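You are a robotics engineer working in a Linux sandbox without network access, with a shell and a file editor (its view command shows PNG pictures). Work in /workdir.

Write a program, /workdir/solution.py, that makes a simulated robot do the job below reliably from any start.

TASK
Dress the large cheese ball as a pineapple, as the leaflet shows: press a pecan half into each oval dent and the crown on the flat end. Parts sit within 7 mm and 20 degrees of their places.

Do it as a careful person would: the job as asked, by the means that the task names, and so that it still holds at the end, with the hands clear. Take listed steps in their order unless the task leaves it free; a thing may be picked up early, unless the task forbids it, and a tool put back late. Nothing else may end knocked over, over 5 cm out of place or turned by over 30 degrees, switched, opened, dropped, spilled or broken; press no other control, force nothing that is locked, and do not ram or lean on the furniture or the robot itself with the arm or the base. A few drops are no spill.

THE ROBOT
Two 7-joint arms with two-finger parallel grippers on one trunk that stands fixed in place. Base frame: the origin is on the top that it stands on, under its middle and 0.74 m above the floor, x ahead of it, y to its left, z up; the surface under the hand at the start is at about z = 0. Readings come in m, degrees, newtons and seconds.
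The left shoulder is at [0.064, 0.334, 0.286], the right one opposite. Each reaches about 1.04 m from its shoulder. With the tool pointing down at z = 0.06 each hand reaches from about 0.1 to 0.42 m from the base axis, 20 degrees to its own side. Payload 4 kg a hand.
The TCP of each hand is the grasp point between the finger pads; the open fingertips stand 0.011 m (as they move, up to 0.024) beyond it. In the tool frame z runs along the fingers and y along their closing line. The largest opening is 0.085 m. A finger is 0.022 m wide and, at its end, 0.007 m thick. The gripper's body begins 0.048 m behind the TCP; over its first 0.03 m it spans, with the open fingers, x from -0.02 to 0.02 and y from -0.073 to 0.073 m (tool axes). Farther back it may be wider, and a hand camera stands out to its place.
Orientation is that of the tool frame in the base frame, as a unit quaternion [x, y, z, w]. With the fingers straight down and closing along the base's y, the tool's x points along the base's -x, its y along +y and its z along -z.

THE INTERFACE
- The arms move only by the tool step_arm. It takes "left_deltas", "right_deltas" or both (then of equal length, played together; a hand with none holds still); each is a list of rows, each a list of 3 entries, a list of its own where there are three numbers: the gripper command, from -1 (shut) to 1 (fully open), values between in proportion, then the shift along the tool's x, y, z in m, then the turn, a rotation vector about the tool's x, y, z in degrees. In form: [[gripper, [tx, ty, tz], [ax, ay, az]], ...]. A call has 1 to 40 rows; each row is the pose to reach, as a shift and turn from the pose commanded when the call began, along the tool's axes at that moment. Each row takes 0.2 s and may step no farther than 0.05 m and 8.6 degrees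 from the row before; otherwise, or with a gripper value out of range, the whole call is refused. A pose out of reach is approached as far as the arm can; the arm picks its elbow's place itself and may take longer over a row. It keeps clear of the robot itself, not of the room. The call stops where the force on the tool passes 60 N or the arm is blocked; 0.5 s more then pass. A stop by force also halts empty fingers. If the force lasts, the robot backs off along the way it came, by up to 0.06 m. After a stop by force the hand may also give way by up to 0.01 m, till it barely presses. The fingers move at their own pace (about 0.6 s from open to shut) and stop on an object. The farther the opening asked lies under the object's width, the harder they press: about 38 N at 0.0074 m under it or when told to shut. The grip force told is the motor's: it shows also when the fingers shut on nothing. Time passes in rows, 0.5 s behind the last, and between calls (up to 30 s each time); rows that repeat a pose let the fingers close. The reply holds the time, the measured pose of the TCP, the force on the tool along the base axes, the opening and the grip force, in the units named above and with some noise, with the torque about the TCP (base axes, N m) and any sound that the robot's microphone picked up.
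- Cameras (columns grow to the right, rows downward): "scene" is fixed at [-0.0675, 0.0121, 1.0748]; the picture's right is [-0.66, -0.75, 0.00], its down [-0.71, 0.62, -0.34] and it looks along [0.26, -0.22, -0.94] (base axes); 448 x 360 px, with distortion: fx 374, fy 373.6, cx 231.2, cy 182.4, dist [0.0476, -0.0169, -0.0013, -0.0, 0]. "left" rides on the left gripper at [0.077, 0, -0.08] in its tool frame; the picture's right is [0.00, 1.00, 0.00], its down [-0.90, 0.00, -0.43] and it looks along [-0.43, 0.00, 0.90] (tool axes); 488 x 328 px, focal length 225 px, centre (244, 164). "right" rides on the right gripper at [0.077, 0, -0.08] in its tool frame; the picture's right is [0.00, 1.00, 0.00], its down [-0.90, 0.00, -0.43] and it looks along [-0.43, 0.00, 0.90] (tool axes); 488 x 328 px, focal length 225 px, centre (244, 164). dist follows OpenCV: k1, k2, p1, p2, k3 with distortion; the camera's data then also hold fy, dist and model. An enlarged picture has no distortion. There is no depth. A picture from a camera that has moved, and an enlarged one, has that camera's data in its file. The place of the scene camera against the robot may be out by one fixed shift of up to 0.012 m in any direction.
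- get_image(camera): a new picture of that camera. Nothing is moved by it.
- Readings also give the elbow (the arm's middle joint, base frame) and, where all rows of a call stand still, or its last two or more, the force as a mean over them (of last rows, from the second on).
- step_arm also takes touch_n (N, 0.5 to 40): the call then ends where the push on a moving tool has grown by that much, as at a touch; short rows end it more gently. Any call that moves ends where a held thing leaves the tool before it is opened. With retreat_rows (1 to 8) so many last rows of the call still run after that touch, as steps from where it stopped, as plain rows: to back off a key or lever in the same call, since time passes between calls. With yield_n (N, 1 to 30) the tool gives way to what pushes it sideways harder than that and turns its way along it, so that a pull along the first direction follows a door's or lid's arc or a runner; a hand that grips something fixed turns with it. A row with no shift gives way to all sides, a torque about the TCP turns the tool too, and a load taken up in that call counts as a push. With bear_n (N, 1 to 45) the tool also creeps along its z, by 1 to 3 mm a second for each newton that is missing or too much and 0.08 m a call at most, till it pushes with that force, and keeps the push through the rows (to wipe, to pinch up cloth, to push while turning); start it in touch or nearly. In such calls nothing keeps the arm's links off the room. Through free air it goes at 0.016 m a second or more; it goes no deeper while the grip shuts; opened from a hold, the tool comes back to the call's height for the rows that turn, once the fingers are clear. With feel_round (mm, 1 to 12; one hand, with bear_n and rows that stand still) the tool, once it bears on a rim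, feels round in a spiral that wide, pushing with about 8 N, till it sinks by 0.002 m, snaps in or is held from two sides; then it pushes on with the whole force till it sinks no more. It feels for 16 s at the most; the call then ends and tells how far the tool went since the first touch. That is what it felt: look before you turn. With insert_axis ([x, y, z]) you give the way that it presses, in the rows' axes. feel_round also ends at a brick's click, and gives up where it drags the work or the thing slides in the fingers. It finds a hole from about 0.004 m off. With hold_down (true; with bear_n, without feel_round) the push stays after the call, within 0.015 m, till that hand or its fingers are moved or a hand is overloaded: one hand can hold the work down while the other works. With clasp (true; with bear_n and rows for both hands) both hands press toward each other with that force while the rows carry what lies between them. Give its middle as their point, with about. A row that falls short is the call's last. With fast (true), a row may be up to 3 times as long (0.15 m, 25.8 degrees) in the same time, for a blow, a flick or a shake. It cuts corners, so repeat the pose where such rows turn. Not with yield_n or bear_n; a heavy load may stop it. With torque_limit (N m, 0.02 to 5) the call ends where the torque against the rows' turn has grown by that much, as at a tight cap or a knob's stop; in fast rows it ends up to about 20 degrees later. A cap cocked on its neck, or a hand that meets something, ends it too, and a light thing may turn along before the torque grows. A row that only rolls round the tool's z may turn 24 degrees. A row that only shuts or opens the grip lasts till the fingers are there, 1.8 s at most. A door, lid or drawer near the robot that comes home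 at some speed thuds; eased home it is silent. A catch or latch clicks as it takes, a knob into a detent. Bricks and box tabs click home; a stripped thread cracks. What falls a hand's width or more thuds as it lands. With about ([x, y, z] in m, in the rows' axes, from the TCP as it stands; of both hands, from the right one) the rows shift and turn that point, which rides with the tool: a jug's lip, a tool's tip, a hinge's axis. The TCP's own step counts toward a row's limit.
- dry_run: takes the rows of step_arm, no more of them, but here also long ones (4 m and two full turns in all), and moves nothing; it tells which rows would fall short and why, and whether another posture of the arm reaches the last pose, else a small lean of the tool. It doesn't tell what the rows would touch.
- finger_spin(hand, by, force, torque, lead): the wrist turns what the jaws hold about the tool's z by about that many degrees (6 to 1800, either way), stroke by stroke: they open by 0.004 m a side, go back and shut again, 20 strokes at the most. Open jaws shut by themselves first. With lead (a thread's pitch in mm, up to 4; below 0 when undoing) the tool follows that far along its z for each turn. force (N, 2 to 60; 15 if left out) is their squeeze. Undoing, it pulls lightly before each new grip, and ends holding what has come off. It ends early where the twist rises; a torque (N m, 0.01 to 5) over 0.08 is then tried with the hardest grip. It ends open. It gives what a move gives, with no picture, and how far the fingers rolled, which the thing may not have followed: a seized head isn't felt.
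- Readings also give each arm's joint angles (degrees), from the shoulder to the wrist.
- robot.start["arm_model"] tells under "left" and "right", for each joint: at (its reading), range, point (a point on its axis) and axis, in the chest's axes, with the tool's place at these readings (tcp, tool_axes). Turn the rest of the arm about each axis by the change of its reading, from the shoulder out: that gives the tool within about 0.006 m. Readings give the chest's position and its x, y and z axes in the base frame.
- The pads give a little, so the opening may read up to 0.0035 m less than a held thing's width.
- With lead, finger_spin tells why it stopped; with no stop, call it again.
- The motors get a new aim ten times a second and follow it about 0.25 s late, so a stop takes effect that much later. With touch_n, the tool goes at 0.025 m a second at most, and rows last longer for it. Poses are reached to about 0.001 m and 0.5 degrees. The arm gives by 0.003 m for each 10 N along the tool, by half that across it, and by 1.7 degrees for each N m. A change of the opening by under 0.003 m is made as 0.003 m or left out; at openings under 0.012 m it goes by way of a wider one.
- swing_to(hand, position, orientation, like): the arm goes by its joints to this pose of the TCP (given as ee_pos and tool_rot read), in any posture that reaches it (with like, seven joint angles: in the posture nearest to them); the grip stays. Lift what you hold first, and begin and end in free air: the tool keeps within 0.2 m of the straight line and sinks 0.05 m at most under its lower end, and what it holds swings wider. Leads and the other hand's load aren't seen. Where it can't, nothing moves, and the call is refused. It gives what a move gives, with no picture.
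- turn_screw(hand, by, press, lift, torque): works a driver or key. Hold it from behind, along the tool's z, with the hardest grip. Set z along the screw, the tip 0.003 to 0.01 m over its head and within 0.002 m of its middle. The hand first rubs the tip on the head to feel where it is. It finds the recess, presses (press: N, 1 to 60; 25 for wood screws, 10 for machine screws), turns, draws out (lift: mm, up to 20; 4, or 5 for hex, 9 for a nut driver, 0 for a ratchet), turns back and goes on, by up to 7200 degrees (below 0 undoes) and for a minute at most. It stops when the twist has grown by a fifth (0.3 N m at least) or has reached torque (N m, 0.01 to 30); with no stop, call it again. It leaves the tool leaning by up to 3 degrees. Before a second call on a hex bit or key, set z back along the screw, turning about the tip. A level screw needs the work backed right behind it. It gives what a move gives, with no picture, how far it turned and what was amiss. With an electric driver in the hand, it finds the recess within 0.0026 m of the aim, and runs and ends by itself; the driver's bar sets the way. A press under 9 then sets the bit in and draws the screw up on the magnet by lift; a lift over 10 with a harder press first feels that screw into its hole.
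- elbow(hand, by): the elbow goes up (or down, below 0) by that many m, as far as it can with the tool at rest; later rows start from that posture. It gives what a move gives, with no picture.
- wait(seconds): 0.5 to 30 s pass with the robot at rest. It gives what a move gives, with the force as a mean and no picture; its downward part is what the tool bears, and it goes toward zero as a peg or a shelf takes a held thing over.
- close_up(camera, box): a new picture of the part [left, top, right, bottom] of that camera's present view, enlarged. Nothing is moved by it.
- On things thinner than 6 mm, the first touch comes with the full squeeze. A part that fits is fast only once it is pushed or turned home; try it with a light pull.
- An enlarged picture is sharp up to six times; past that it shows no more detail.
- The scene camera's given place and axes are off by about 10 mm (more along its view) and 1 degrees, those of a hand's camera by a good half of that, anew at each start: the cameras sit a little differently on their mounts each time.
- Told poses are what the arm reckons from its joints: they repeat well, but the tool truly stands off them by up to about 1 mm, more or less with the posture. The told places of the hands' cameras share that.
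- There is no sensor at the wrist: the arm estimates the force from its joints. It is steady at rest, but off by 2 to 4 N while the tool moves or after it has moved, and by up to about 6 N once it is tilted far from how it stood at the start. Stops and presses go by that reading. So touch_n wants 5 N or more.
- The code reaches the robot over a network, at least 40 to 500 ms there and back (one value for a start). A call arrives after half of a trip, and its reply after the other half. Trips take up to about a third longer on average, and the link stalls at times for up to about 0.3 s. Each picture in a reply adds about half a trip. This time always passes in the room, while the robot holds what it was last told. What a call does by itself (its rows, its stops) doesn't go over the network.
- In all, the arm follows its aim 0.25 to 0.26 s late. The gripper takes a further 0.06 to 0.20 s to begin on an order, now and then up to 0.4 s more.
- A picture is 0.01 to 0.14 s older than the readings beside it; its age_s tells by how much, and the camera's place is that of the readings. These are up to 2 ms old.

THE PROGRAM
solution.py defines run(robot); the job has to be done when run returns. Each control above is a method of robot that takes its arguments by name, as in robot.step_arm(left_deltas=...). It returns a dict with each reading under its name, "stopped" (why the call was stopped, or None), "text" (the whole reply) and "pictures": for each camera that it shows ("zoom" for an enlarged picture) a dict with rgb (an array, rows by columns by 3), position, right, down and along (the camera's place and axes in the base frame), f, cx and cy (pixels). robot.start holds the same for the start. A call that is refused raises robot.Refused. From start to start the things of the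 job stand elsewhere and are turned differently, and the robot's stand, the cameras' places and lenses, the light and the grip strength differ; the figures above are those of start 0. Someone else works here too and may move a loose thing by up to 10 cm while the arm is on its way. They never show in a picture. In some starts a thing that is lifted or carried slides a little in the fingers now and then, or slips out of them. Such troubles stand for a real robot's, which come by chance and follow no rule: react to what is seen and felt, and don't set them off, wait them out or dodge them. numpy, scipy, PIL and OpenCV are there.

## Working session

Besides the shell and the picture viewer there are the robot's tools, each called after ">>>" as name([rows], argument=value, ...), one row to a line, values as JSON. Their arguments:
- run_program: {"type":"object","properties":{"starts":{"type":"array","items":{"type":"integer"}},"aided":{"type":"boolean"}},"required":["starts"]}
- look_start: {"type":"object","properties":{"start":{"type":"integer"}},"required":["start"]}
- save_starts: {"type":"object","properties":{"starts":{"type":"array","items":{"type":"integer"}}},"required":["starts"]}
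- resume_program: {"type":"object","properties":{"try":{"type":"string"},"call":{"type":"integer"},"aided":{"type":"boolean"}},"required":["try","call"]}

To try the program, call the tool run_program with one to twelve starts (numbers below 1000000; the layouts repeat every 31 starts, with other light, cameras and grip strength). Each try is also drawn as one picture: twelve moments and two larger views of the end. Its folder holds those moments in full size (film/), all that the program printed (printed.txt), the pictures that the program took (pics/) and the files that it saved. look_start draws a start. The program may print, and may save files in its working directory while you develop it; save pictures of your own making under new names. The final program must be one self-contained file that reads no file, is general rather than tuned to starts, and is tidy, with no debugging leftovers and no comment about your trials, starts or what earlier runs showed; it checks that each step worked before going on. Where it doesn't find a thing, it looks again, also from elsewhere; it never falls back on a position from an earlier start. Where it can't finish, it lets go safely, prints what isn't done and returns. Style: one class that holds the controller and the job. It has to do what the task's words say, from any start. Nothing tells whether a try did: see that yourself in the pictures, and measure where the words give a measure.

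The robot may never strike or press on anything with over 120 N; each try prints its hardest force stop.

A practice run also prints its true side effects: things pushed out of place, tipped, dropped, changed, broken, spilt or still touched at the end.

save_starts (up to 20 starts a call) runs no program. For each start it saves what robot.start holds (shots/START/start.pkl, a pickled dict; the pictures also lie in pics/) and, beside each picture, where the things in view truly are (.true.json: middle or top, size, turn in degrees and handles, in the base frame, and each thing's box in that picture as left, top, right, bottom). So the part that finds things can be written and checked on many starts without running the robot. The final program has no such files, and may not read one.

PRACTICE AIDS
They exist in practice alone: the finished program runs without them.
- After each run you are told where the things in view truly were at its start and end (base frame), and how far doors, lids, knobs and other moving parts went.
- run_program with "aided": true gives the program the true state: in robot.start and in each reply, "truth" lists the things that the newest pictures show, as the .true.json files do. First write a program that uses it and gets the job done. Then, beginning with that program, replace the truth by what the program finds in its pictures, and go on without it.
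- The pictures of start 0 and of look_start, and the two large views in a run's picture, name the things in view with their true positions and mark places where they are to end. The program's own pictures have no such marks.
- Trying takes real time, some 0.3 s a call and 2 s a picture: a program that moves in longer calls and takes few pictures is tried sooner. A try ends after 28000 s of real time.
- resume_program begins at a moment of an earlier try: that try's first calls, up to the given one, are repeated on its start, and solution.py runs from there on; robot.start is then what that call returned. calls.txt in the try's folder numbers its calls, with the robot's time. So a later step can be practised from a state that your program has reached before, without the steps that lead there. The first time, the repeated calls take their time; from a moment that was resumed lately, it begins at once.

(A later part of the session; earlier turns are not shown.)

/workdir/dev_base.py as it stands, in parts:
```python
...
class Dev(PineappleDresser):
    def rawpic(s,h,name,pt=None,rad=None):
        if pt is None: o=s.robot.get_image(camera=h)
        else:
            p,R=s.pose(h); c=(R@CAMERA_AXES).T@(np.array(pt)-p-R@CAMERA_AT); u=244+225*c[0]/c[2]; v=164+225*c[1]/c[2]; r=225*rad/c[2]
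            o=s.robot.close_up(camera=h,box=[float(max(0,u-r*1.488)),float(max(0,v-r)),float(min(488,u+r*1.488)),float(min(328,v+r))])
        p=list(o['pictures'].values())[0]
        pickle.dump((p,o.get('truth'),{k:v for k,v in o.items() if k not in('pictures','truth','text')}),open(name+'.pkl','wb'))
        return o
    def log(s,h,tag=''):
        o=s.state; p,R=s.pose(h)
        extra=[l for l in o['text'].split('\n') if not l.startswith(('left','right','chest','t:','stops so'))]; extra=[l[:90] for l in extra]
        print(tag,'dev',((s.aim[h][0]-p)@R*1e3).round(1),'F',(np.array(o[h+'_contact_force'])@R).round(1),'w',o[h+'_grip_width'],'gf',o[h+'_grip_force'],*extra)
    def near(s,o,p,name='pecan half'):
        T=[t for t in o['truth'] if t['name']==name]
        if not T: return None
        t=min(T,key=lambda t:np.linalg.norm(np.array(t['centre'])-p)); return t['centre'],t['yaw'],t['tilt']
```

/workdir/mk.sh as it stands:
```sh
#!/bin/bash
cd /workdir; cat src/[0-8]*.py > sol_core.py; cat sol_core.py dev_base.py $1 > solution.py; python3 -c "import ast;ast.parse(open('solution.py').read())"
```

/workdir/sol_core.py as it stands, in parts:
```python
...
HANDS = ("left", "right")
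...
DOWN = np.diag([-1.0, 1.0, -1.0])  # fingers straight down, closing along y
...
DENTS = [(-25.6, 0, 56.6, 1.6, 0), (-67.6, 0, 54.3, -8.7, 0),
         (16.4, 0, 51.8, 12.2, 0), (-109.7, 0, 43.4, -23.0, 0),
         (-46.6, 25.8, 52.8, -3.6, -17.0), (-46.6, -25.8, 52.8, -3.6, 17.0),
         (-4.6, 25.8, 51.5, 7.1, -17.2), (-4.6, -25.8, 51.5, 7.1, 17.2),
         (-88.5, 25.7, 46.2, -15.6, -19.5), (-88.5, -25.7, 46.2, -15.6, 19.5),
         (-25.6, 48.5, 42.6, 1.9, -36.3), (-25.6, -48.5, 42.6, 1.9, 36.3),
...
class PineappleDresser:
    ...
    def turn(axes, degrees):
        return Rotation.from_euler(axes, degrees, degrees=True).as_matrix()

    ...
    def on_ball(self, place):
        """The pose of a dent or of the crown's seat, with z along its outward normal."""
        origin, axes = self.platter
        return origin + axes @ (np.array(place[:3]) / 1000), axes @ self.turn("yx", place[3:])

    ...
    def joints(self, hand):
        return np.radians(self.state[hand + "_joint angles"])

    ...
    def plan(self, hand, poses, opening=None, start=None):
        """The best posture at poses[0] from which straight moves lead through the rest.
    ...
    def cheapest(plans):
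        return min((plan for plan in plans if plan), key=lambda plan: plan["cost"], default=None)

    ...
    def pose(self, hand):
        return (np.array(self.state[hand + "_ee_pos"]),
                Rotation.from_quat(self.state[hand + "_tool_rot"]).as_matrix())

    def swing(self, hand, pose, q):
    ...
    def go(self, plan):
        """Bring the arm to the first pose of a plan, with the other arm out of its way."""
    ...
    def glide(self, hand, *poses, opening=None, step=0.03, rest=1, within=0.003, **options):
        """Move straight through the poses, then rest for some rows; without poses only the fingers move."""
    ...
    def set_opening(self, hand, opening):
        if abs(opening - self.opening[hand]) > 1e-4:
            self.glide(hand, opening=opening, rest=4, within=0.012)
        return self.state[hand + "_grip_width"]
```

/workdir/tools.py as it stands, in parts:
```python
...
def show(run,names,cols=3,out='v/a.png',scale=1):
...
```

>>> resume_program(try="022_start0", call=35, aided=true)

```text
start 0: the program ran to its end; ended at 81 s after 16 calls; force stops 0; side effects: none; picture: runs/023_start0/film.png
truly, at the start (base frame, m): large cheese ball middle [0.361, -0.223, 0.029], turned -92.0 degrees; pecan half middle [0.399, -0.002, 0.005], turned -148.0 degrees; pecan half middle [0.337, -0.458, 0.013], turned 23.0 degrees; pecan half middle [0.371, 0.065, 0.009], turned -85.0 degrees; pecan half middle [0.166, -0.213, 0.005], turned -157.0 degrees; pecan half middle [0.448, 0.013, 0.005], turned 107.0 degrees; pecan half middle [0.503, -0.594, 0.005], turned -155.0 degrees; pecan half middle [0.415, 0.065, 0.005], turned 32.0 degrees; pecan half middle [0.504, -0.276, 0.005], turned -28.0 degrees; pecan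 half middle [0.359, 0.248, 0.005], turned 56.0 degrees; pecan half middle [0.5, -0.023, 0.005], turned 40.0 degrees; pecan half middle [0.188, -0.01, 0.005], turned 31.0 degrees; pecan half middle [0.37, -0.524, 0.013], turned -26.0 degrees; pineapple crown middle [0.498, -0.497, 0.05], turned 180.0 degrees; pecan board middle [0.344, -0.548, 0.004], turned -99.0 degrees; leaflet middle [0.636, -0.21, 0.133], turned -90.0 degrees
truly, at the end (base frame, m): large cheese ball middle [0.361, -0.223, 0.029], turned -92.0 degrees; pecan half middle [0.399, -0.002, 0.005], turned -148.0 degrees; pecan half middle [0.337, -0.458, 0.013], turned 23.0 degrees; pecan half middle [0.371, 0.065, 0.009], turned -85.0 degrees; pecan half middle [0.166, -0.213, 0.005], turned -157.0 degrees; pecan half middle [0.448, 0.013, 0.005], turned 107.0 degrees; pecan half middle [0.447, -0.201, 0.015], turned -70.0 degrees; pecan half middle [0.415, 0.065, 0.005], turned 32.0 degrees; pecan half middle [0.504, -0.276, 0.005], turned -28.0 degrees; pecan half middle [0.359, 0.248, 0.005], turned 56.0 degrees; pecan half middle [0.5, -0.023, 0.005], turned 40.0 degrees; pecan half middle [0.188, -0.01, 0.005], turned 31.0 degrees; pineapple crown middle [0.498, -0.497, 0.05], turned 180.0 degrees; leaflet middle [0.636, -0.21, 0.133], turned -90.0 degrees; pecan board middle [0.344, -0.548, 0.004], turned -99.0 degrees; pecan board middle [0.287, 0.124, 0.004], turned -92.0 degrees
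start 55.9 dev [0. 0. 0.] F [0.8 1.  1.9] w 0.0148 gf 22.0
above dev [-0.1  0.2  0.1] F [ 0.  -0.7  0.6] w 0.0148 gf 21.8
push 9 2.1 dev [-0.4  0.6  9.1] F [  1.4   2.4 -14. ] w 0.0148 gf 22.4
open 2.1 dev [-0.4  0.5  9.1] F [0.2 0.7 0.6] w 0.0241 gf 0.2
([0.413, -0.2, 0.046], -94.0, 35)
([0.413, -0.2, 0.046], -94.0, 35) [ 0.4131 -0.1996  0.0462] ([0.361, -0.223, 0.029], -92.0, 0)
regrip dev [ 0.  -0.4 -0.1] F [ 1.4 -0.  -0.6] w 0.0148 gf 20.5
above dev [-0.3 -0.2 -0.1] F [-1.3 -0.6  0.7] w 0.0148 gf 21.2
push 7.5 1.3 dev [-0.2  0.   6.8] F [  1.5   0.9 -12.4] w 0.0148 gf 20.5
open 1.4 dev [-0.2 -0.   6.9] F [-0.4 -0.4  0.6] w 0.0241 gf 0.0
([0.416, -0.2, 0.044], -93.0, 35)
([0.447, -0.201, 0.015], -70.0, 157) [ 0.4131 -0.1996  0.0462] ([0.361, -0.223, 0.029], -92.0, 0)
```

```bash
cd /workdir && cat > dev2.py <<'EOF'
def run(robot):
    d=Dev(robot); h='right'
    d.leaflet=(np.array([.544,-.21,0]),np.eye(3)); d.platter=(np.array([.361,-.223,0]),d.turn('z',-92.3))
    d.crown_axis=(np.array([.498,-.497,.02]),np.array([.498,-.497,.075]))
    di=10; zt=.003; d.opening[h]=.009
    c,Rd=d.on_ball(DENTS[di]); n=Rd[:,2]
    R=d.pose(h)[1]
    def depth(): return round(((d.pose(h)[0]-c)@n-.024)*1e3,1)
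    def at(mm,y=0): return (c+n*(.024+mm/1000)+R[:,1]*y/1000,R)
    def look(name):
        o=d.rawpic(h,name,c,.03); t=d.near(o,c); print('      ',t); return t
    d.glide(h,at(5),rest=1); d.glide(h,at(2),rest=2); d.log(h,f'seat {depth()}')
    d.set_opening(h,.0185); d.log(h,f'loose {depth()}'); look('a')
    d.glide(h,at(5.2),rest=1); d.log(h,f'rise {depth()}'); look('b')
    d.glide(h,at(7),opening=.012,rest=3,within=.01); d.log(h,f'close {depth()}'); look('c')
    for mm in (4,0,-4,-8):
        d.glide(h,at(mm),rest=2,step=.002,within=.03); d.log(h,f'push {mm} {depth()}'); look(f'p{mm}')
    d.glide(h,at(20),rest=1,step=.006,within=.03); d.log(h,f'back {depth()}'); t=look('d')
    if np.linalg.norm(t[0]-c)>.01: return
    d.set_opening(h,.024)
    d.glide(h,at(3),rest=2)
    for y in (2,3,4,5,6,7,8):
        d.glide(h,at(3,y),rest=3,within=.03); d.log(h,f'side {y}'); look(f's{y}')
    d.glide(h,at(3),at(30),rest=3,within=.03); look('e')
EOF
./mk.sh dev2.py
```

```text
(no output)
```

>>> resume_program(try="022_start0", call=35, aided=true)

```text
start 0: the program crashed; ended at 77 s after 17 calls; force stops 0; side effects: none; picture: runs/024_start0/film.png
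truly, at the start (base frame, m): large cheese ball middle [0.361, -0.223, 0.029], turned -92.0 degrees; pecan half middle [0.399, -0.002, 0.005], turned -148.0 degrees; pecan half middle [0.337, -0.458, 0.013], turned 23.0 degrees; pecan half middle [0.371, 0.065, 0.009], turned -85.0 degrees; pecan half middle [0.166, -0.213, 0.005], turned -157.0 degrees; pecan half middle [0.448, 0.013, 0.005], turned 107.0 degrees; pecan half middle [0.503, -0.594, 0.005], turned -155.0 degrees; pecan half middle [0.415, 0.065, 0.005], turned 32.0 degrees; pecan half middle [0.504, -0.276, 0.005], turned -28.0 degrees; pecan half middle [0.359, 0.248, 0.005], turned 56.0 degrees; pecan half middle [0.5, -0.023, 0.005], turned 40.0 degrees; pecan half middle [0.188, -0.01, 0.005], turned 31.0 degrees; pecan half middle [0.37, -0.524, 0.013], turned -26.0 degrees; pineapple crown middle [0.498, -0.497, 0.05], turned 180.0 degrees; pecan board middle [0.344, -0.548, 0.004], turned -99.0 degrees; leaflet middle [0.636, -0.21, 0.133], turned -90.0 degrees
truly, at the end (base frame, m): large cheese ball middle [0.36, -0.223, 0.029], turned -92.0 degrees; pecan half middle [0.399, -0.002, 0.005], turned -148.0 degrees; pecan half middle [0.371, 0.065, 0.009], turned -85.0 degrees; pecan half middle [0.166, -0.213, 0.005], turned -157.0 degrees; pecan half middle [0.448, 0.013, 0.005], turned 107.0 degrees; pecan half middle [0.412, -0.2, 0.046], turned -93.0 degrees; pecan half middle [0.415, 0.065, 0.005], turned 32.0 degrees; pecan half middle [0.504, -0.276, 0.005], turned -28.0 degrees; pecan half middle [0.359, 0.248, 0.005], turned 56.0 degrees; pecan half middle [0.5, -0.023, 0.005], turned 40.0 degrees; pecan half middle [0.188, -0.01, 0.005], turned 31.0 degrees; leaflet middle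 [0.636, -0.21, 0.133], turned -90.0 degrees; pecan board middle [0.287, 0.124, 0.004], turned -92.0 degrees; pecan board middle [0.344, -0.548, 0.004], turned -99.0 degrees
seat 2.4 dev [-0.8  0.5  0.4] F [-0.3 -0.2  1.5] w 0.0148 gf 22.3
loose 2.1 dev [-0.1 -0.3  0.1] F [-1.4  0.3  0.5] w 0.0187 gf 0.0
       ([0.414, -0.2, 0.045], -93.0, 35)
rise 4.9 dev [-0.5  0.5 -0.3] F [-1.   0.7  0.7] w 0.0187 gf 0.0
       ([0.414, -0.2, 0.045], -95.0, 34)
close 7.4 dev [-0.5  0.3  0.4] F [-0.8  0.1 -1.1] w 0.0119 gf 0.3
       ([0.413, -0.2, 0.046], -93.0, 35)
push 4 7.1 dev [-0.5  0.2  3.1] F [ 0.1  0.4 -5.4] w 0.0122 gf 1.5
       ([0.413, -0.2, 0.046], -93.0, 35)
push 0 6.5 dev [-0.3  0.7  6.5] F [  0.    2.9 -11.8] w 0.013 gf 3.0
       ([0.413, -0.2, 0.046], -93.0, 35)
push -4 6.1 dev [-0.3  0.3 10.1] F [  0.7   2.1 -15.8] w 0.0137 gf 4.6
       ([0.413, -0.2, 0.046], -93.0, 35)
push -8 5.4 dev [-0.3 -0.  13.4] F [  0.8   3.2 -23.1] w 0.0144 gf 7.2
       ([0.412, -0.2, 0.046], -93.0, 35)
Traceback (most recent call last):
  File "solution.py", line 507, in run
    d.glide(h,at(20),rest=1,step=.006,within=.03); d.log(h,f'back {depth()}'); t=look('d')
    ~~~~~~~^^^^^^^^^^^^^^^^^^^^^^^^^^^^^^^^^^^^^^
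  File "solution.py", line 463, in glide
    self.check_arrival(hand, within)
    ~~~~~~~~~~~~~~~~~~^^^^^^^^^^^^^^
  File "solution.py", line 399, in check_arrival
    raise Setback(f"the {hand} hand did not arrive: {self.state['stopped'] or 'it fell short'}")
<run_path>.Setback: the right hand did not arrive: stopped in row 5 (right hand): the held thing left the tool; the commanded pose is now the measured one
```

```bash
cd /workdir && sed -i 's/d.glide(h,at(7),opening=.012,rest=3,within=.01)/d.glide(h,at(7.5),opening=.006,rest=3,within=.01)/' dev2.py && python3 - <<'EOF'
s=open('/workdir/dev2.py').read()
s=s.replace("""    d.glide(h,at(20),rest=1,step=.006,within=.03); d.log""","""    try: d.glide(h,at(20),rest=1,step=.006,within=.03)
    except Setback as e: print(e); d.glide(h,at(20))
    d.log""").replace("(4,0,-4,-8)","(5,1,-3,-6)")
open('/workdir/dev2.py','w').write(s)
EOF
./mk.sh dev2.py
```

```text
(no output)
```

>>> resume_program(try="022_start0", call=35, aided=true)

```text
start 0: the program ran to its end; ended at 94 s after 36 calls; force stops 0; side effects: none; picture: runs/025_start0/film.png
truly, at the start (base frame, m): large cheese ball middle [0.361, -0.223, 0.029], turned -92.0 degrees; pecan half middle [0.399, -0.002, 0.005], turned -148.0 degrees; pecan half middle [0.337, -0.458, 0.013], turned 23.0 degrees; pecan half middle [0.371, 0.065, 0.009], turned -85.0 degrees; pecan half middle [0.166, -0.213, 0.005], turned -157.0 degrees; pecan half middle [0.448, 0.013, 0.005], turned 107.0 degrees; pecan half middle [0.503, -0.594, 0.005], turned -155.0 degrees; pecan half middle [0.415, 0.065, 0.005], turned 32.0 degrees; pecan half middle [0.504, -0.276, 0.005], turned -28.0 degrees; pecan half middle [0.359, 0.248, 0.005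], turned 56.0 degrees; pecan half middle [0.5, -0.023, 0.005], turned 40.0 degrees; pecan half middle [0.188, -0.01, 0.005], turned 31.0 degrees; pecan half middle [0.37, -0.524, 0.013], turned -26.0 degrees; pineapple crown middle [0.498, -0.497, 0.05], turned 180.0 degrees; pecan board middle [0.344, -0.548, 0.004], turned -99.0 degrees; leaflet middle [0.636, -0.21, 0.133], turned -90.0 degrees
truly, at the end (base frame, m): large cheese ball middle [0.361, -0.223, 0.029], turned -92.0 degrees; pecan half middle [0.399, -0.002, 0.005], turned -148.0 degrees; pecan half middle [0.371, 0.065, 0.009], turned -85.0 degrees; pecan half middle [0.166, -0.213, 0.005], turned -157.0 degrees; pecan half middle [0.448, 0.013, 0.005], turned 107.0 degrees; pecan half middle [0.41, -0.199, 0.048], turned -93.0 degrees; pecan half middle [0.415, 0.065, 0.005], turned 32.0 degrees; pecan half middle [0.504, -0.276, 0.005], turned -28.0 degrees; pecan half middle [0.359, 0.248, 0.005], turned 56.0 degrees; pecan half middle [0.5, -0.023, 0.005], turned 40.0 degrees; pecan half middle [0.188, -0.01, 0.005], turned 31.0 degrees; leaflet middle [0.636, -0.21, 0.133], turned -90.0 degrees; pecan board middle [0.344, -0.548, 0.004], turned -99.0 degrees; pecan board middle [0.287, 0.124, 0.004], turned -92.0 degrees
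seat 3.9 dev [-0.6  0.6  1.9] F [-0.1  0.7 -2.8] w 0.0148 gf 22.3
loose 2.2 dev [-0.2  0.5  0.2] F [-0.2 -0.2 -0.1] w 0.0187 gf 0.1
       ([0.413, -0.199, 0.046], -94.0, 35)
rise 5.0 dev [-0.1  0.3 -0.2] F [-0.6  0.4  1.1] w 0.0187 gf 0.0
       ([0.413, -0.199, 0.046], -94.0, 35)
close 8.7 dev [-0.5  0.3  1.2] F [ 0.1  1.  -2.5] w 0.0058 gf 0.1
       ([0.413, -0.199, 0.046], -94.0, 35)
push 5 8.6 dev [-0.5  0.4  3.6] F [ 0.2  2.1 -6.4] w 0.0058 gf 0.0
       ([0.413, -0.199, 0.046], -94.0, 35)
push 1 8.4 dev [-0.6  0.4  7.4] F [ -0.5   2.8 -13.1] w 0.0058 gf 0.2
       ([0.413, -0.199, 0.046], -94.0, 35)
push -3 8.2 dev [-0.5  0.4 11.2] F [  0.2   4.3 -19. ] w 0.0061 gf 1.1
       ([0.413, -0.199, 0.046], -94.0, 35)
push -6 8.3 dev [-0.5  0.3 14.3] F [ -0.1   5.  -23.9] w 0.0065 gf 2.0
       ([0.413, -0.199, 0.046], -94.0, 35)
back 20.2 dev [-0.2 -0.4  0.2] F [-1.5  0.2  1.9] w 0.0058 gf 0.1
       ([0.413, -0.199, 0.046], -94.0, 35)
side 2 dev [-0.   0.3  0.3] F [-0.7 -0.3  1.7] w 0.0238 gf 0.1
       ([0.413, -0.199, 0.046], -94.0, 35)
side 3 dev [-0.4 -0.4  0.1] F [-1.4  0.5  1.5] w 0.0238 gf 0.0
       ([0.413, -0.199, 0.046], -94.0, 35)
side 4 dev [-0.4  0.6  0.1] F [-1.4  0.5  1.5] w 0.0238 gf 0.1
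       ([0.413, -0.199, 0.046], -94.0, 35)
side 5 dev [-0.7 -0.2  0.1] F [-0.5  0.4  1.5] w 0.0238 gf 0.0
       ([0.412, -0.199, 0.047], -93.0, 35)
side 6 dev [ 0.  -0.3  0.3] F [-0.   0.3  1.3] w 0.0238 gf 0.0
       ([0.411, -0.199, 0.047], -93.0, 35)
side 7 dev [-0.8  0.3 -0.1] F [0.1 0.2 0.7] w 0.0238 gf 0.0
       ([0.411, -0.199, 0.048], -93.0, 35)
side 8 dev [-0.1 -0.   0.4] F [-0.  -0.6 -0.3] w 0.0238 gf 0.0
       ([0.41, -0.198, 0.048], -93.0, 35)
       ([0.41, -0.199, 0.048], -93.0, 35)
```

```bash
cd /workdir && cat > dev2.py <<'EOF'
def run(robot):
    d=Dev(robot); h='right'
    d.leaflet=(np.array([.544,-.21,0]),np.eye(3)); d.platter=(np.array([.361,-.223,0]),d.turn('z',-92.3))
    d.crown_axis=(np.array([.498,-.497,.02]),np.array([.498,-.497,.075]))
    di=10; zt=.003; d.opening[h]=.009
    c,Rd=d.on_ball(DENTS[di]); n=Rd[:,2]
    R=d.pose(h)[1]
    def depth(): return round(((d.pose(h)[0]-c)@n-.024)*1e3,1)
    def at(mm,y=0): return (c+n*(.024+mm/1000)+R[:,1]*y/1000,R)
    def look(name):
        o=d.rawpic(h,name,c,.03); t=d.near(o,c); print('      ',t); return t
    for j,mm in enumerate((-1,1,3,4.5,6,7.5)):
        d.glide(h,at(5),rest=1); d.glide(h,at(2.5),rest=2); d.log(h,f'seat {depth()}')
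        d.set_opening(h,.0185)
        d.glide(h,at(5.2),rest=1)
        d.glide(h,at(8.5),opening=.006,rest=3,within=.01); d.log(h,f'close {depth()}')
        d.glide(h,at(mm),rest=3,step=.002,within=.03); d.log(h,f'push {mm} {depth()}')
        try: d.glide(h,at(30),rest=1,step=.006,within=.03)
        except Setback as e: print(e); d.glide(h,at(30))
        d.set_opening(h,.024); t=look(f'd{j}')
        if np.linalg.norm(t[0]-c)>.01: return
        d.glide(h,at(2.2),rest=2); d.set_opening(h,.009); d.glide(h,at(30)); d.log(h,'regrip')
EOF
./mk.sh dev2.py
```

```text
(no output)
```

>>> resume_program(try="022_start0", call=35, aided=true)

```text
start 0: the program ran to its end; ended at 74 s after 9 calls; force stops 0; side effects: none; picture: runs/026_start0/film.png
truly, at the start (base frame, m): large cheese ball middle [0.361, -0.223, 0.029], turned -92.0 degrees; pecan half middle [0.399, -0.002, 0.005], turned -148.0 degrees; pecan half middle [0.337, -0.458, 0.013], turned 23.0 degrees; pecan half middle [0.371, 0.065, 0.009], turned -85.0 degrees; pecan half middle [0.166, -0.213, 0.005], turned -157.0 degrees; pecan half middle [0.448, 0.013, 0.005], turned 107.0 degrees; pecan half middle [0.503, -0.594, 0.005], turned -155.0 degrees; pecan half middle [0.415, 0.065, 0.005], turned 32.0 degrees; pecan half middle [0.504, -0.276, 0.005], turned -28.0 degrees; pecan half middle [0.359, 0.248, 0.005], turned 56.0 degrees; pecan half middle [0.5, -0.023, 0.005], turned 40.0 degrees; pecan half middle [0.188, -0.01, 0.005], turned 31.0 degrees; pecan half middle [0.37, -0.524, 0.013], turned -26.0 degrees; pineapple crown middle [0.498, -0.497, 0.05], turned 180.0 degrees; pecan board middle [0.344, -0.548, 0.004], turned -99.0 degrees; leaflet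 middle [0.636, -0.21, 0.133], turned -90.0 degrees
truly, at the end (base frame, m): large cheese ball middle [0.361, -0.223, 0.029], turned -92.0 degrees; pecan half middle [0.399, -0.002, 0.005], turned -148.0 degrees; pecan half middle [0.371, 0.065, 0.009], turned -85.0 degrees; pecan half middle [0.166, -0.213, 0.005], turned -157.0 degrees; pecan half middle [0.448, 0.013, 0.005], turned 107.0 degrees; pecan half middle [0.447, -0.2, 0.015], turned -71.0 degrees; pecan half middle [0.415, 0.065, 0.005], turned 32.0 degrees; pecan half middle [0.504, -0.276, 0.005], turned -28.0 degrees; pecan half middle [0.359, 0.248, 0.005], turned 56.0 degrees; pecan half middle [0.5, -0.023, 0.005], turned 40.0 degrees; pecan half middle [0.188, -0.01, 0.005], turned 31.0 degrees; leaflet middle [0.636, -0.21, 0.133], turned -90.0 degrees; pecan board middle [0.344, -0.548, 0.004], turned -99.0 degrees; pecan board middle [0.287, 0.124, 0.004], turned -92.0 degrees
seat 2.4 dev [-0.8  0.5 -0.1] F [ 0.5 -0.2  0.5] w 0.0148 gf 22.3
close 8.4 dev [ 0.   0.1 -0.1] F [-1.4  1.   0.9] w 0.0058 gf 0.1
push -1 0.0 dev [-0.5  0.7  1. ] F [ 0.7 -0.6 -0.8] w 0.0058 gf 0.1
       ([0.447, -0.2, 0.015], -71.0, 153)
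```

```bash
cd /workdir && cat > dev2.py <<'EOF'
def run(robot):
    d=Dev(robot); h='right'
    d.leaflet=(np.array([.544,-.21,0]),np.eye(3)); d.platter=(np.array([.361,-.223,0]),d.turn('z',-92.3))
    d.crown_axis=(np.array([.498,-.497,.02]),np.array([.498,-.497,.075]))
    di=12; zt=.003; d.opening[h]=.009
    c,Rd=d.on_ball(DENTS[di]); n=Rd[:,2]
    R=min((Rd@d.turn('z',f)@DOWN for f in (0,180)),key=lambda R:np.abs(R-d.pose(h)[1]).sum())
    def depth(): return round(((d.pose(h)[0]-c)@n-.024)*1e3,1)
    def at(mm,y=0): return (c+n*(.024+mm/1000)+R[:,1]*y/1000,R)
    def look(name):
        o=d.rawpic(h,name,c,.03); t=d.near(o,c); return t
    d.glide(h,at(40))
    for j,(push,rest) in enumerate(((0,1),(2,1),(4,1),(6,1),(8,1),(10,1),(4,15),(6,15),(12,1),(8,1),(6,1),(4,1),(2,1),(0,1))):
        d.glide(h,at(5),rest=1)
        d.glide(h,at(2-push),rest=rest,step=.002,within=.03); d.log(h,f'push {push} rest {rest} depth {depth()}')
        t0=look('t')
        d.set_opening(h,.024); t=look(f'o{j}'); d.state=robot.wait(seconds=1); t2=look('t')
        print('      ==> moved',(np.array(t[0])-t0[0])*1e3,(np.array(t2[0])-t0[0])*1e3,t[1:])
        d.aim[h]=d.pose(h)
        d.glide(h,at(2.2),opening=.024,rest=1,within=.01)
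        d.set_opening(h,.009); d.glide(h,at(30),within=.02)
        d.swing(h,at(35),d.joints(h))
        if d.state[h+'_grip_width']<.012: print('lost'); break
EOF
./mk.sh dev2.py
```

```text
(no output)
```

>>> resume_program(try="022_start0", call=35, aided=true)

```text
start 0: the program ran to its end; ended at 223 s after 144 calls; force stops 0; side effects: none; picture: runs/027_start0/film.png
truly, at the start (base frame, m): large cheese ball middle [0.361, -0.223, 0.029], turned -92.0 degrees; pecan half middle [0.399, -0.002, 0.005], turned -148.0 degrees; pecan half middle [0.337, -0.458, 0.013], turned 23.0 degrees; pecan half middle [0.371, 0.065, 0.009], turned -85.0 degrees; pecan half middle [0.166, -0.213, 0.005], turned -157.0 degrees; pecan half middle [0.448, 0.013, 0.005], turned 107.0 degrees; pecan half middle [0.503, -0.594, 0.005], turned -155.0 degrees; pecan half middle [0.415, 0.065, 0.005], turned 32.0 degrees; pecan half middle [0.504, -0.276, 0.005], turned -28.0 degrees; pecan half middle [0.359, 0.248, 0.005], turned 56.0 degrees; pecan half middle [0.5, -0.023, 0.005], turned 40.0 degrees; pecan half middle [0.188, -0.01, 0.005], turned 31.0 degrees; pecan half middle [0.37, -0.524, 0.013], turned -26.0 degrees; pineapple crown middle [0.498, -0.497, 0.05], turned 180.0 degrees; pecan board middle [0.344, -0.548, 0.004], turned -99.0 degrees; leaflet middle [0.636, -0.21, 0.133], turned -90.0 degrees
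truly, at the end (base frame, m): large cheese ball middle [0.359, -0.223, 0.029], turned -91.0 degrees; pecan half middle [0.399, -0.002, 0.005], turned -148.0 degrees; pecan half middle [0.371, 0.065, 0.009], turned -85.0 degrees; pecan half middle [0.166, -0.213, 0.005], turned -157.0 degrees; pecan half middle [0.448, 0.013, 0.005], turned 107.0 degrees; pecan half middle [0.432, -0.151, 0.016], turned -84.0 degrees; pecan half middle [0.415, 0.065, 0.005], turned 32.0 degrees; pecan half middle [0.504, -0.276, 0.005], turned -28.0 degrees; pecan half middle [0.359, 0.248, 0.005], turned 56.0 degrees; pecan half middle [0.5, -0.023, 0.005], turned 40.0 degrees; pecan half middle [0.188, -0.536, 0.005], turned -35.0 degrees; pecan half middle [0.188, -0.01, 0.005], turned 31.0 degrees; pecan half middle [0.37, -0.524, 0.013], turned -26.0 degrees; pineapple crown middle [0.498, -0.497, 0.05], turned 180.0 degrees; leaflet middle [0.636, -0.21, 0.133], turned -90.0 degrees; pecan board middle [0.287, 0.124, 0.004], turned -92.0 degrees
push 0 rest 1 depth 3.5 dev [-0.6  0.2  1.5] F [-0.6 -0.2 -2.2] w 0.0148 gf 22.1
      ==> moved [0. 0. 0.] [0. 0. 0.] (-86.0, 39)
push 2 rest 1 depth 1.5 dev [-0.2 -0.4  1.5] F [-1.4  3.2 -2.2] w 0.0148 gf 20.4
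      ==> moved [ 4.  2. -3.] [ 4.  2. -3.] (-86.0, 39)
push 4 rest 1 depth 1.3 dev [0.1 0.1 3.3] F [-1.8  1.6 -9.4] w 0.0148 gf 20.5
      ==> moved [ 3.  1. -3.] [ 3.  2. -3.] (-86.0, 39)
push 6 rest 1 depth 0.1 dev [-0.2 -0.1  4.1] F [-1.2  0.7 -5.5] w 0.0148 gf 22.1
      ==> moved [ 3.  1. -2.] [ 3.  1. -2.] (-86.0, 39)
push 8 rest 1 depth -0.6 dev [0.3 0.1 5.4] F [-1.9  1.5 -9.2] w 0.0148 gf 20.5
      ==> moved [ 3.  1. -3.] [ 3.  1. -3.] (-86.0, 39)
push 10 rest 1 depth -0.3 dev [0.1 0.1 7.7] F [ -0.4   1.1 -13.5] w 0.0148 gf 21.1
      ==> moved [ 3.  1. -2.] [ 3.  1. -2.] (-86.0, 39)
push 4 rest 15 depth -1.0 dev [0.5 0.  1. ] F [-1.4 -0.1 -3.6] w 0.0148 gf 22.4
      ==> moved [0. 0. 0.] [0. 0. 0.] (-86.0, 39)
push 6 rest 15 depth 0.6 dev [ 0.1 -0.1  4.6] F [-2.3  0.7 -8.8] w 0.0148 gf 21.0
      ==> moved [0. 0. 0.] [0. 0. 0.] (-86.0, 39)
push 12 rest 1 depth -1.2 dev [ 0.  -0.2  8.8] F [  0.9   2.1 -14.4] w 0.0148 gf 20.4
      ==> moved [ 4.  1. -3.] [ 4.  1. -3.] (-87.0, 39)
push 8 rest 1 depth -2.0 dev [-0.  -0.3  4. ] F [-0.4  1.1 -6.7] w 0.0148 gf 20.4
      ==> moved [0. 0. 0.] [0. 0. 0.] (-85.0, 39)
push 6 rest 1 depth -1.4 dev [ 0.1 -0.2  2.6] F [ 0.7 -0.2 -4.8] w 0.0148 gf 20.4
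      ==> moved [ 3.  1. -3.] [ 3.  1. -3.] (-88.0, 38)
push 4 rest 1 depth -0.4 dev [ 0.1 -0.2  1.6] F [-0.   1.4 -5.8] w 0.0144 gf 21.0
      ==> moved [0. 0. 0.] [0. 0. 0.] (-96.0, 39)
push 2 rest 1 depth 0.3 dev [-0.2  0.   0.3] F [-0.5  1.4 -0.7] w 0.0144 gf 21.6
      ==> moved [ 13.   5. -16.] [ 13.   5. -16.] (-120.0, 66)
lost
```

```bash
cd /workdir && cat > dev2.py <<'EOF'
def things(o,name): return [t for t in o['truth'] if t['name']==name]
def run(robot):
    d=Dev(robot); o=robot.start
    lf=things(o,'leaflet')[0]; Rl=d.turn('z',lf['yaw']+90); d.leaflet=(np.r_[lf['centre'][:2],0]-Rl[:,0]*.0925,Rl)
    def setball(o):
        b=things(o,'large cheese ball')
        if b: d.platter=(np.r_[b[0]['centre'][:2],0],d.turn('z',b[0]['yaw']))
    setball(o)
    cr=things(o,'pineapple crown')
    if cr: d.crown_axis=(np.r_[cr[0]['centre'][:2],.02],np.r_[cr[0]['centre'][:2],.075])
    pecs=[t for t in things(o,'pecan half') if t['tilt']==0]
    zt=.003; results=[]; di=12
    for t in pecs:
        if len(results)>=14: break
        pc=np.array(t['centre'])-[0,0,.0048]; yaw=t['yaw']
        c,Rd=d.on_ball(DENTS[di]); n=Rd[:,2]; opts=[]
        for h in HANDS:
          for f in (0,180):
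            R=d.turn('z',yaw+f)@DOWN; a=d.plan(h,[(pc+[0,0,.1],R),(pc+[0,0,.024+zt],R)],.034)
            for g in (0,180):
              R2=Rd@d.turn('z',g)@DOWN; b=a and d.plan(h,[(c+n*.08,R2),(c+n*.024,R2)],.018,a['q'])
              if a and b: opts.append(dict(a,cost=a['cost']+b['cost'],R2=R2))
        pl=d.cheapest(opts)
        if not pl: continue
        h=pl['hand']; R=pl['R2']; d.set_opening(h,.034); d.go(pl)
        d.glide(h,pl['poses'][1]); d.set_opening(h,.009); d.glide(h,pl['poses'][0])
        if d.state[h+'_grip_width']<.012: continue
        try: d.go(d.plan(h,[(c+n*.08,R),(c+n*.024,R)]))
        except Setback as e: print(e); continue
        def depth(): return round(((d.pose(h)[0]-c)@n-.024)*1e3,1)
        def at(mm,y=0): return (c+n*(.024+mm/1000)+R[:,1]*y/1000,R)
        def look(name):
            o=d.rawpic(h,name,c,.03); return d.near(o,c),o
        while len(results)<14:
            j=len(results); push=(2,4,7)[j%3]
            d.glide(h,at(6),rest=1); d.glide(h,at(0),step=.002,rest=2,within=.01); d.log(h,f'seat {depth()}')
            z0=depth(); d.glide(h,at(z0-.3),rest=1,within=.01)
            d.set_opening(h,.0185)
            for up in (2.6,3.8,5,6.2):
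                d.glide(h,at(z0+up),rest=1,within=.01); d.set_opening(h,.006); d.log(h,f'  close {depth()}')
                if d.state[h+'_grip_width']<.011: break
                d.set_opening(h,.0185)
            z1=depth()
            if z1<z0+5: print('NOT ON TOP')
            else: d.glide(h,at(z1-push),rest=3,step=.002,within=.03); d.log(h,f'  push {push} {depth()}')
            try: d.glide(h,at(z1+2),rest=0,step=.001,within=.03); d.glide(h,at(30))
            except Setback as e: print(e); d.glide(h,at(30))
            d.set_opening(h,.024); t,o=look(f'd{j}'); ok=t is not None and np.linalg.norm(t[0]-c-n*.0045)<.004
            results.append((push,bool(ok))); print('==>',push,ok,t,things(o,'large cheese ball')[0]['centre'])
            d.swing(h,at(35),d.joints(h))
            if not ok: d.swing(h,at(60),d.joints(h)); break
            d.glide(h,at(z0),rest=2); d.set_opening(h,.009); d.glide(h,at(30))
    print(results)
EOF
./mk.sh dev2.py
```

```text
(no output)
```

>>> run_program(starts=[0], aided=true)

```text
start 0: the program crashed; ended at 163 s after 107 calls; force stops 0; side effects: dress pecan4 is still touched; picture: runs/028_start0/film.png
truly, at the start (base frame, m): large cheese ball middle [0.361, -0.223, 0.029], turned -92.0 degrees; pecan half middle [0.399, -0.002, 0.005], turned -148.0 degrees; pecan half middle [0.337, -0.458, 0.013], turned 23.0 degrees; pecan half middle [0.371, 0.065, 0.009], turned -85.0 degrees; pecan half middle [0.166, -0.213, 0.005], turned -157.0 degrees; pecan half middle [0.448, 0.013, 0.005], turned 107.0 degrees; pecan half middle [0.503, -0.594, 0.005], turned -155.0 degrees; pecan half middle [0.415, 0.065, 0.005], turned 32.0 degrees; pecan half middle [0.504, -0.276, 0.005], turned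 -28.0 degrees; pecan half middle [0.359, 0.248, 0.005], turned 56.0 degrees; pecan half middle [0.5, -0.023, 0.005], turned 40.0 degrees; pecan half middle [0.188, -0.01, 0.005], turned 31.0 degrees; pecan half middle [0.37, -0.524, 0.013], turned -26.0 degrees; pineapple crown middle [0.498, -0.497, 0.05], turned 180.0 degrees; pecan board middle [0.344, -0.548, 0.004], turned -99.0 degrees; leaflet middle [0.636, -0.21, 0.133], turned -90.0 degrees
truly, at the end (base frame, m): large cheese ball middle [0.359, -0.223, 0.029], turned -91.0 degrees; pecan half middle [0.441, -0.148, 0.015], turned -84.0 degrees; pecan half middle [0.414, -0.152, 0.04], turned 94.0 degrees; pecan half middle [0.371, 0.065, 0.009], turned -85.0 degrees; pecan half middle [0.166, -0.213, 0.005], turned -157.0 degrees; pecan half middle [0.419, -0.156, 0.049], turned 94.0 degrees; pecan half middle [0.503, -0.594, 0.005], turned -155.0 degrees; pecan half middle [0.415, 0.065, 0.005], turned 32.0 degrees; pecan half middle [0.504, -0.276, 0.005], turned -28.0 degrees; pecan half middle [0.359, 0.248, 0.005], turned 56.0 degrees; pecan half middle [0.5, -0.023, 0.005], turned 40.0 degrees; pecan half middle [0.188, -0.536, 0.005], turned -35.0 degrees; pecan half middle [0.188, -0.01, 0.005], turned 31.0 degrees; pecan half middle [0.37, -0.524, 0.013], turned -26.0 degrees; pineapple crown middle [0.498, -0.497, 0.05], turned 180.0 degrees; leaflet middle [0.636, -0.21, 0.133], turned -90.0 degrees
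.3 dev [-0.2  0.1  3.3] F [-1.4  1.1 -3.2] w 0.0144 gf 20.4
  close 8.5 dev [-0.5  1.2  2.6] F [-0.1 -1.2 -2.9] w 0.005 gf 1.1
  push 2 8.6 dev [-0.3  0.9  2.1] F [ 0.7 -1.7 -1.9] w 0.0058 gf 0.5
==> 2 True ([0.415, -0.155, 0.041], -86.0, 39) [0.36, -0.223, 0.029]
seat 3.1 dev [0.1 0.2 3.1] F [-1.2  0.3 -4. ] w 0.0144 gf 21.0
  close 8.4 dev [-0.2  0.3  2.7] F [-1.7 -0.5 -2.5] w 0.004 gf 0.6
  push 4 8.3 dev [-0.1  0.3  3.9] F [-2.4  0.7 -4.9] w 0.004 gf 0.1
==> 4 True ([0.414, -0.155, 0.042], -86.0, 39) [0.36, -0.223, 0.029]
seat 2.4 dev [0.1 0.1 2.4] F [-1.5  1.6 -1.8] w 0.014 gf 22.3
  close 8.2 dev [-0.7  0.1  3.2] F [ 0.8  0.6 -4.3] w 0.0061 gf 0.0
  push 7 7.9 dev [-0.8  0.6  6.7] F [ 0.7 -0.6 -9.7] w 0.0061 gf 0.0
==> 7 False ([0.442, -0.149, 0.015], -88.0, 150) [0.36, -0.223, 0.029]
seat 1.6 dev [-0.1  0.3  1.6] F [ 0.3 -1.1 -2.5] w 0.0148 gf 20.3
  close 7.5 dev [-0.2  1.3  3.3] F [-3.1 -1.8 -4.2] w 0.0061 gf 0.0
  push 2 7.5 dev [-0.2  1.2  2. ] F [-2.6 -2.3 -2.2] w 0.0061 gf 0.2
the right hand did not arrive: stopped in row 3 (right hand): the held thing left the tool; the commanded pose is now the measured one
==> 2 True ([0.413, -0.155, 0.042], 95.0, 39) [0.359, -0.223, 0.029]
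seat 2.0 dev [-0.   0.1  2. ] F [-2.1 -1.8 -4.1] w 0.0148 gf 20.9
  close 7.7 dev [-0.3  1.9  3. ] F [-0.5 -2.6 -5.2] w 0.0061 gf 0.4
  push 4 7.6 dev [-0.3  1.8  3.9] F [-0.1 -3.  -6.8] w 0.0061 gf 1.0
==> 4 True ([0.415, -0.154, 0.041], 94.0, 39) [0.359, -0.223, 0.029]
seat 2.2 dev [0.3 0.1 2.2] F [-1.3  1.5 -5.8] w 0.0148 gf 20.1
  close 7.3 dev [-0.3  0.5  2.5] F [-0.9 -0.1 -4.5] w 0.0061 gf 0.3
  push 7 7.2 dev [-0.4  0.4  6.9] F [ -0.7   0.5 -11.7] w 0.0065 gf 0.5
==> 7 False ([0.414, -0.152, 0.04], 94.0, 39) [0.359, -0.223, 0.029]
Traceback (most recent call last):
  File "solution.py", line 525, in run
    d.glide(h,at(6),rest=1); d.glide(h,at(0),step=.002,rest=2,within=.01); d.log(h,f'seat {depth()}')
    ~~~~~~~^^^^^^^^^^^^^^^^
  File "solution.py", line 463, in glide
    self.check_arrival(hand, within)
    ~~~~~~~~~~~~~~~~~~^^^^^^^^^^^^^^
  File "solution.py", line 399, in check_arrival
    raise Setback(f"the {hand} hand did not arrive: {self.state['stopped'] or 'it fell short'}")
<run_path>.Setback: the right hand did not arrive: it fell short
```

```bash
cd /workdir; head -30 runs/028*/printed.txt | cut -c1-200; ls runs/028*/*.pkl; python3 -c "
from tools import *
show(28,['d%d'%i for i in range(12)],4,scale=.7)"
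```

```text
seat 3.3 dev [-0.2  0.1  3.3] F [-1.4  1.1 -3.2] w 0.0144 gf 20.4
  close 8.5 dev [-0.5  1.2  2.6] F [-0.1 -1.2 -2.9] w 0.005 gf 1.1
  push 2 8.6 dev [-0.3  0.9  2.1] F [ 0.7 -1.7 -1.9] w 0.0058 gf 0.5
==> 2 True ([0.415, -0.155, 0.041], -86.0, 39) [0.36, -0.223, 0.029]
seat 3.1 dev [0.1 0.2 3.1] F [-1.2  0.3 -4. ] w 0.0144 gf 21.0
  close 8.4 dev [-0.2  0.3  2.7] F [-1.7 -0.5 -2.5] w 0.004 gf 0.6
  push 4 8.3 dev [-0.1  0.3  3.9] F [-2.4  0.7 -4.9] w 0.004 gf 0.1
==> 4 True ([0.414, -0.155, 0.042], -86.0, 39) [0.36, -0.223, 0.029]
seat 2.4 dev [0.1 0.1 2.4] F [-1.5  1.6 -1.8] w 0.014 gf 22.3
  close 8.2 dev [-0.7  0.1  3.2] F [ 0.8  0.6 -4.3] w 0.0061 gf 0.0
  push 7 7.9 dev [-0.8  0.6  6.7] F [ 0.7 -0.6 -9.7] w 0.0061 gf 0.0
==> 7 False ([0.442, -0.149, 0.015], -88.0, 150) [0.36, -0.223, 0.029]
seat 1.6 dev [-0.1  0.3  1.6] F [ 0.3 -1.1 -2.5] w 0.0148 gf 20.3
  close 7.5 dev [-0.2  1.3  3.3] F [-3.1 -1.8 -4.2] w 0.0061 gf 0.0
  push 2 7.5 dev [-0.2  1.2  2. ] F [-2.6 -2.3 -2.2] w 0.0061 gf 0.2
the right hand did not arrive: stopped in row 3 (right hand): the held thing left the tool; the commanded pose is now the measured one
==> 2 True ([0.413, -0.155, 0.042], 95.0, 39) [0.359, -0.223, 0.029]
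seat 2.0 dev [-0.   0.1  2. ] F [-2.1 -1.8 -4.1] w 0.0148 gf 20.9
  close 7.7 dev [-0.3  1.9  3. ] F [-0.5 -2.6 -5.2] w 0.0061 gf 0.4
  push 4 7.6 dev [-0.3  1.8  3.9] F [-0.1 -3.  -6.8] w 0.0061 gf 1.0
==> 4 True ([0.415, -0.154, 0.041], 94.0, 39) [0.359, -0.223, 0.029]
seat 2.2 dev [0.3 0.1 2.2] F [-1.3  1.5 -5.8] w 0.0148 gf 20.1
  close 7.3 dev [-0.3  0.5  2.5] F [-0.9 -0.1 -4.5] w 0.0061 gf 0.3
  push 7 7.2 dev [-0.4  0.4  6.9] F [ -0.7   0.5 -11.7] w 0.0065 gf 0.5
==> 7 False ([0.414, -0.152, 0.04], 94.0, 39) [0.359, -0.223, 0.029]
Traceback (most recent call last):
runs/028_start0/d0.pkl
runs/028_start0/d1.pkl
runs/028_start0/d2.pkl
runs/028_start0/d3.pkl
runs/028_start0/d4.pkl
runs/028_start0/d5.pkl
```

View /workdir/v/a.png

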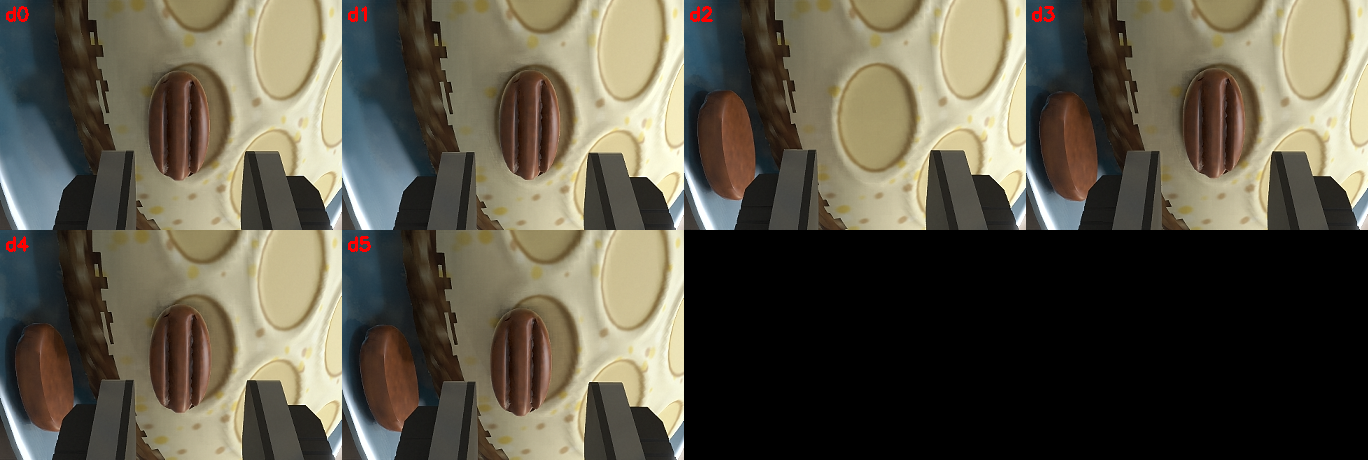

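```bash
cd /workdir && python3 - <<'EOF'
s=open('/workdir/dev2.py').read()
i=s.index("        while len(results)<14:")
s=s[:i]+'''        d.glide(h,at(6),rest=1); d.glide(h,at(0),step=.002,rest=2,within=.01); d.log(h,f'seat {depth()}')
        z0=depth(); d.glide(h,at(z0-.3),rest=1,within=.01)
        d.set_opening(h,.0185)
        for up in (2.6,3.8,5,6.2):
            d.glide(h,at(z0+up),rest=1,within=.01); d.set_opening(h,.006); d.log(h,f'  close {depth()}')
            if d.state[h+'_grip_width']<.011: break
            d.set_opening(h,.0185)
        z1=depth()
        while len(results)<24:
            j=len(results); push=(7,2,12)[j%3]; fast=j<15
            d.glide(h,at(z1+2),rest=0,within=.01)
            d.glide(h,at(z1-push),rest=2,step=.002,within=.03); d.log(h,f'  push {push} {depth()}')
            try:
                if fast: d.glide(h,at(z1+30),step=.05,within=.03)
                else: d.glide(h,at(z1+3),rest=0,step=.001,within=.03); d.glide(h,at(z1+30))
            except Setback as e: print(e); d.glide(h,at(z1+30))
            t,o=look(f'd{j}'); ok=t is not None and np.linalg.norm(t[0]-c-n*.0045)<.008
            results.append((push,bool(ok))); print('==>',push,fast,ok,t,things(o,'large cheese ball')[0]['centre'])
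            if not ok: break
        break
    print(results)
'''
s=s.replace("d.glide(h,at(z1+2),rest=0,within=.01)","j and d.glide(h,at(z1+2),rest=0,within=.01)")
open('/workdir/dev2.py','w').write(s)
EOF
./mk.sh dev2.py
```

```text
(no output)
```

>>> run_program(starts=[0], aided=true)

```text
start 0: the program ran to its end; ended at 32 s after 17 calls; force stops 0; side effects: none; picture: runs/029_start0/film.png
truly, at the start (base frame, m): large cheese ball middle [0.361, -0.223, 0.029], turned -92.0 degrees; pecan half middle [0.399, -0.002, 0.005], turned -148.0 degrees; pecan half middle [0.337, -0.458, 0.013], turned 23.0 degrees; pecan half middle [0.371, 0.065, 0.009], turned -85.0 degrees; pecan half middle [0.166, -0.213, 0.005], turned -157.0 degrees; pecan half middle [0.448, 0.013, 0.005], turned 107.0 degrees; pecan half middle [0.503, -0.594, 0.005], turned -155.0 degrees; pecan half middle [0.415, 0.065, 0.005], turned 32.0 degrees; pecan half middle [0.504, -0.276, 0.005], turned -28.0 degrees; pecan half middle [0.359, 0.248, 0.005], turned 56.0 degrees; pecan half middle [0.5, -0.023, 0.005], turned 40.0 degrees; pecan half middle [0.188, -0.01, 0.005], turned 31.0 degrees; pecan half middle [0.37, -0.524, 0.013], turned -26.0 degrees; pineapple crown middle [0.498, -0.497, 0.05], turned 180.0 degrees; pecan board middle [0.344, -0.548, 0.004], turned -99.0 degrees; leaflet middle [0.636, -0.21, 0.133], turned -90.0 degrees
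truly, at the end (base frame, m): large cheese ball middle [0.361, -0.223, 0.029], turned -92.0 degrees; pecan half middle [0.438, -0.152, 0.013], turned -73.0 degrees; pecan half middle [0.337, -0.458, 0.013], turned 23.0 degrees; pecan half middle [0.371, 0.065, 0.009], turned -85.0 degrees; pecan half middle [0.166, -0.213, 0.005], turned -157.0 degrees; pecan half middle [0.448, 0.013, 0.005], turned 107.0 degrees; pecan half middle [0.503, -0.594, 0.005], turned -155.0 degrees; pecan half middle [0.415, 0.065, 0.005], turned 32.0 degrees; pecan half middle [0.504, -0.276, 0.005], turned -28.0 degrees; pecan half middle [0.359, 0.248, 0.005], turned 56.0 degrees; pecan half middle [0.5, -0.023, 0.005], turned 40.0 degrees; pecan half middle [0.188, -0.536, 0.005], turned -35.0 degrees; pecan half middle [0.188, -0.01, 0.005], turned 31.0 degrees; pecan half middle [0.37, -0.524, 0.013], turned -26.0 degrees; pineapple crown middle [0.498, -0.497, 0.05], turned 180.0 degrees; leaflet middle [0.636, -0.21, 0.133], turned -90.0 degrees
seat 2.8 dev [-0.  -0.   2.8] F [-2.4 -1.6 -5. ] w 0.0144 gf 20.7
  close 8.5 dev [-0.2  0.   3.1] F [-0.6  0.8 -4.3] w 0.005 gf 0.4
  push 7 8.4 dev [-0.3 -0.1  6.9] F [ 0.6  1.9 -9.3] w 0.005 gf 0.2
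==> 7 True False ([0.438, -0.152, 0.013], -73.0, 176) [0.361, -0.223, 0.029]
[(7, False)]
```

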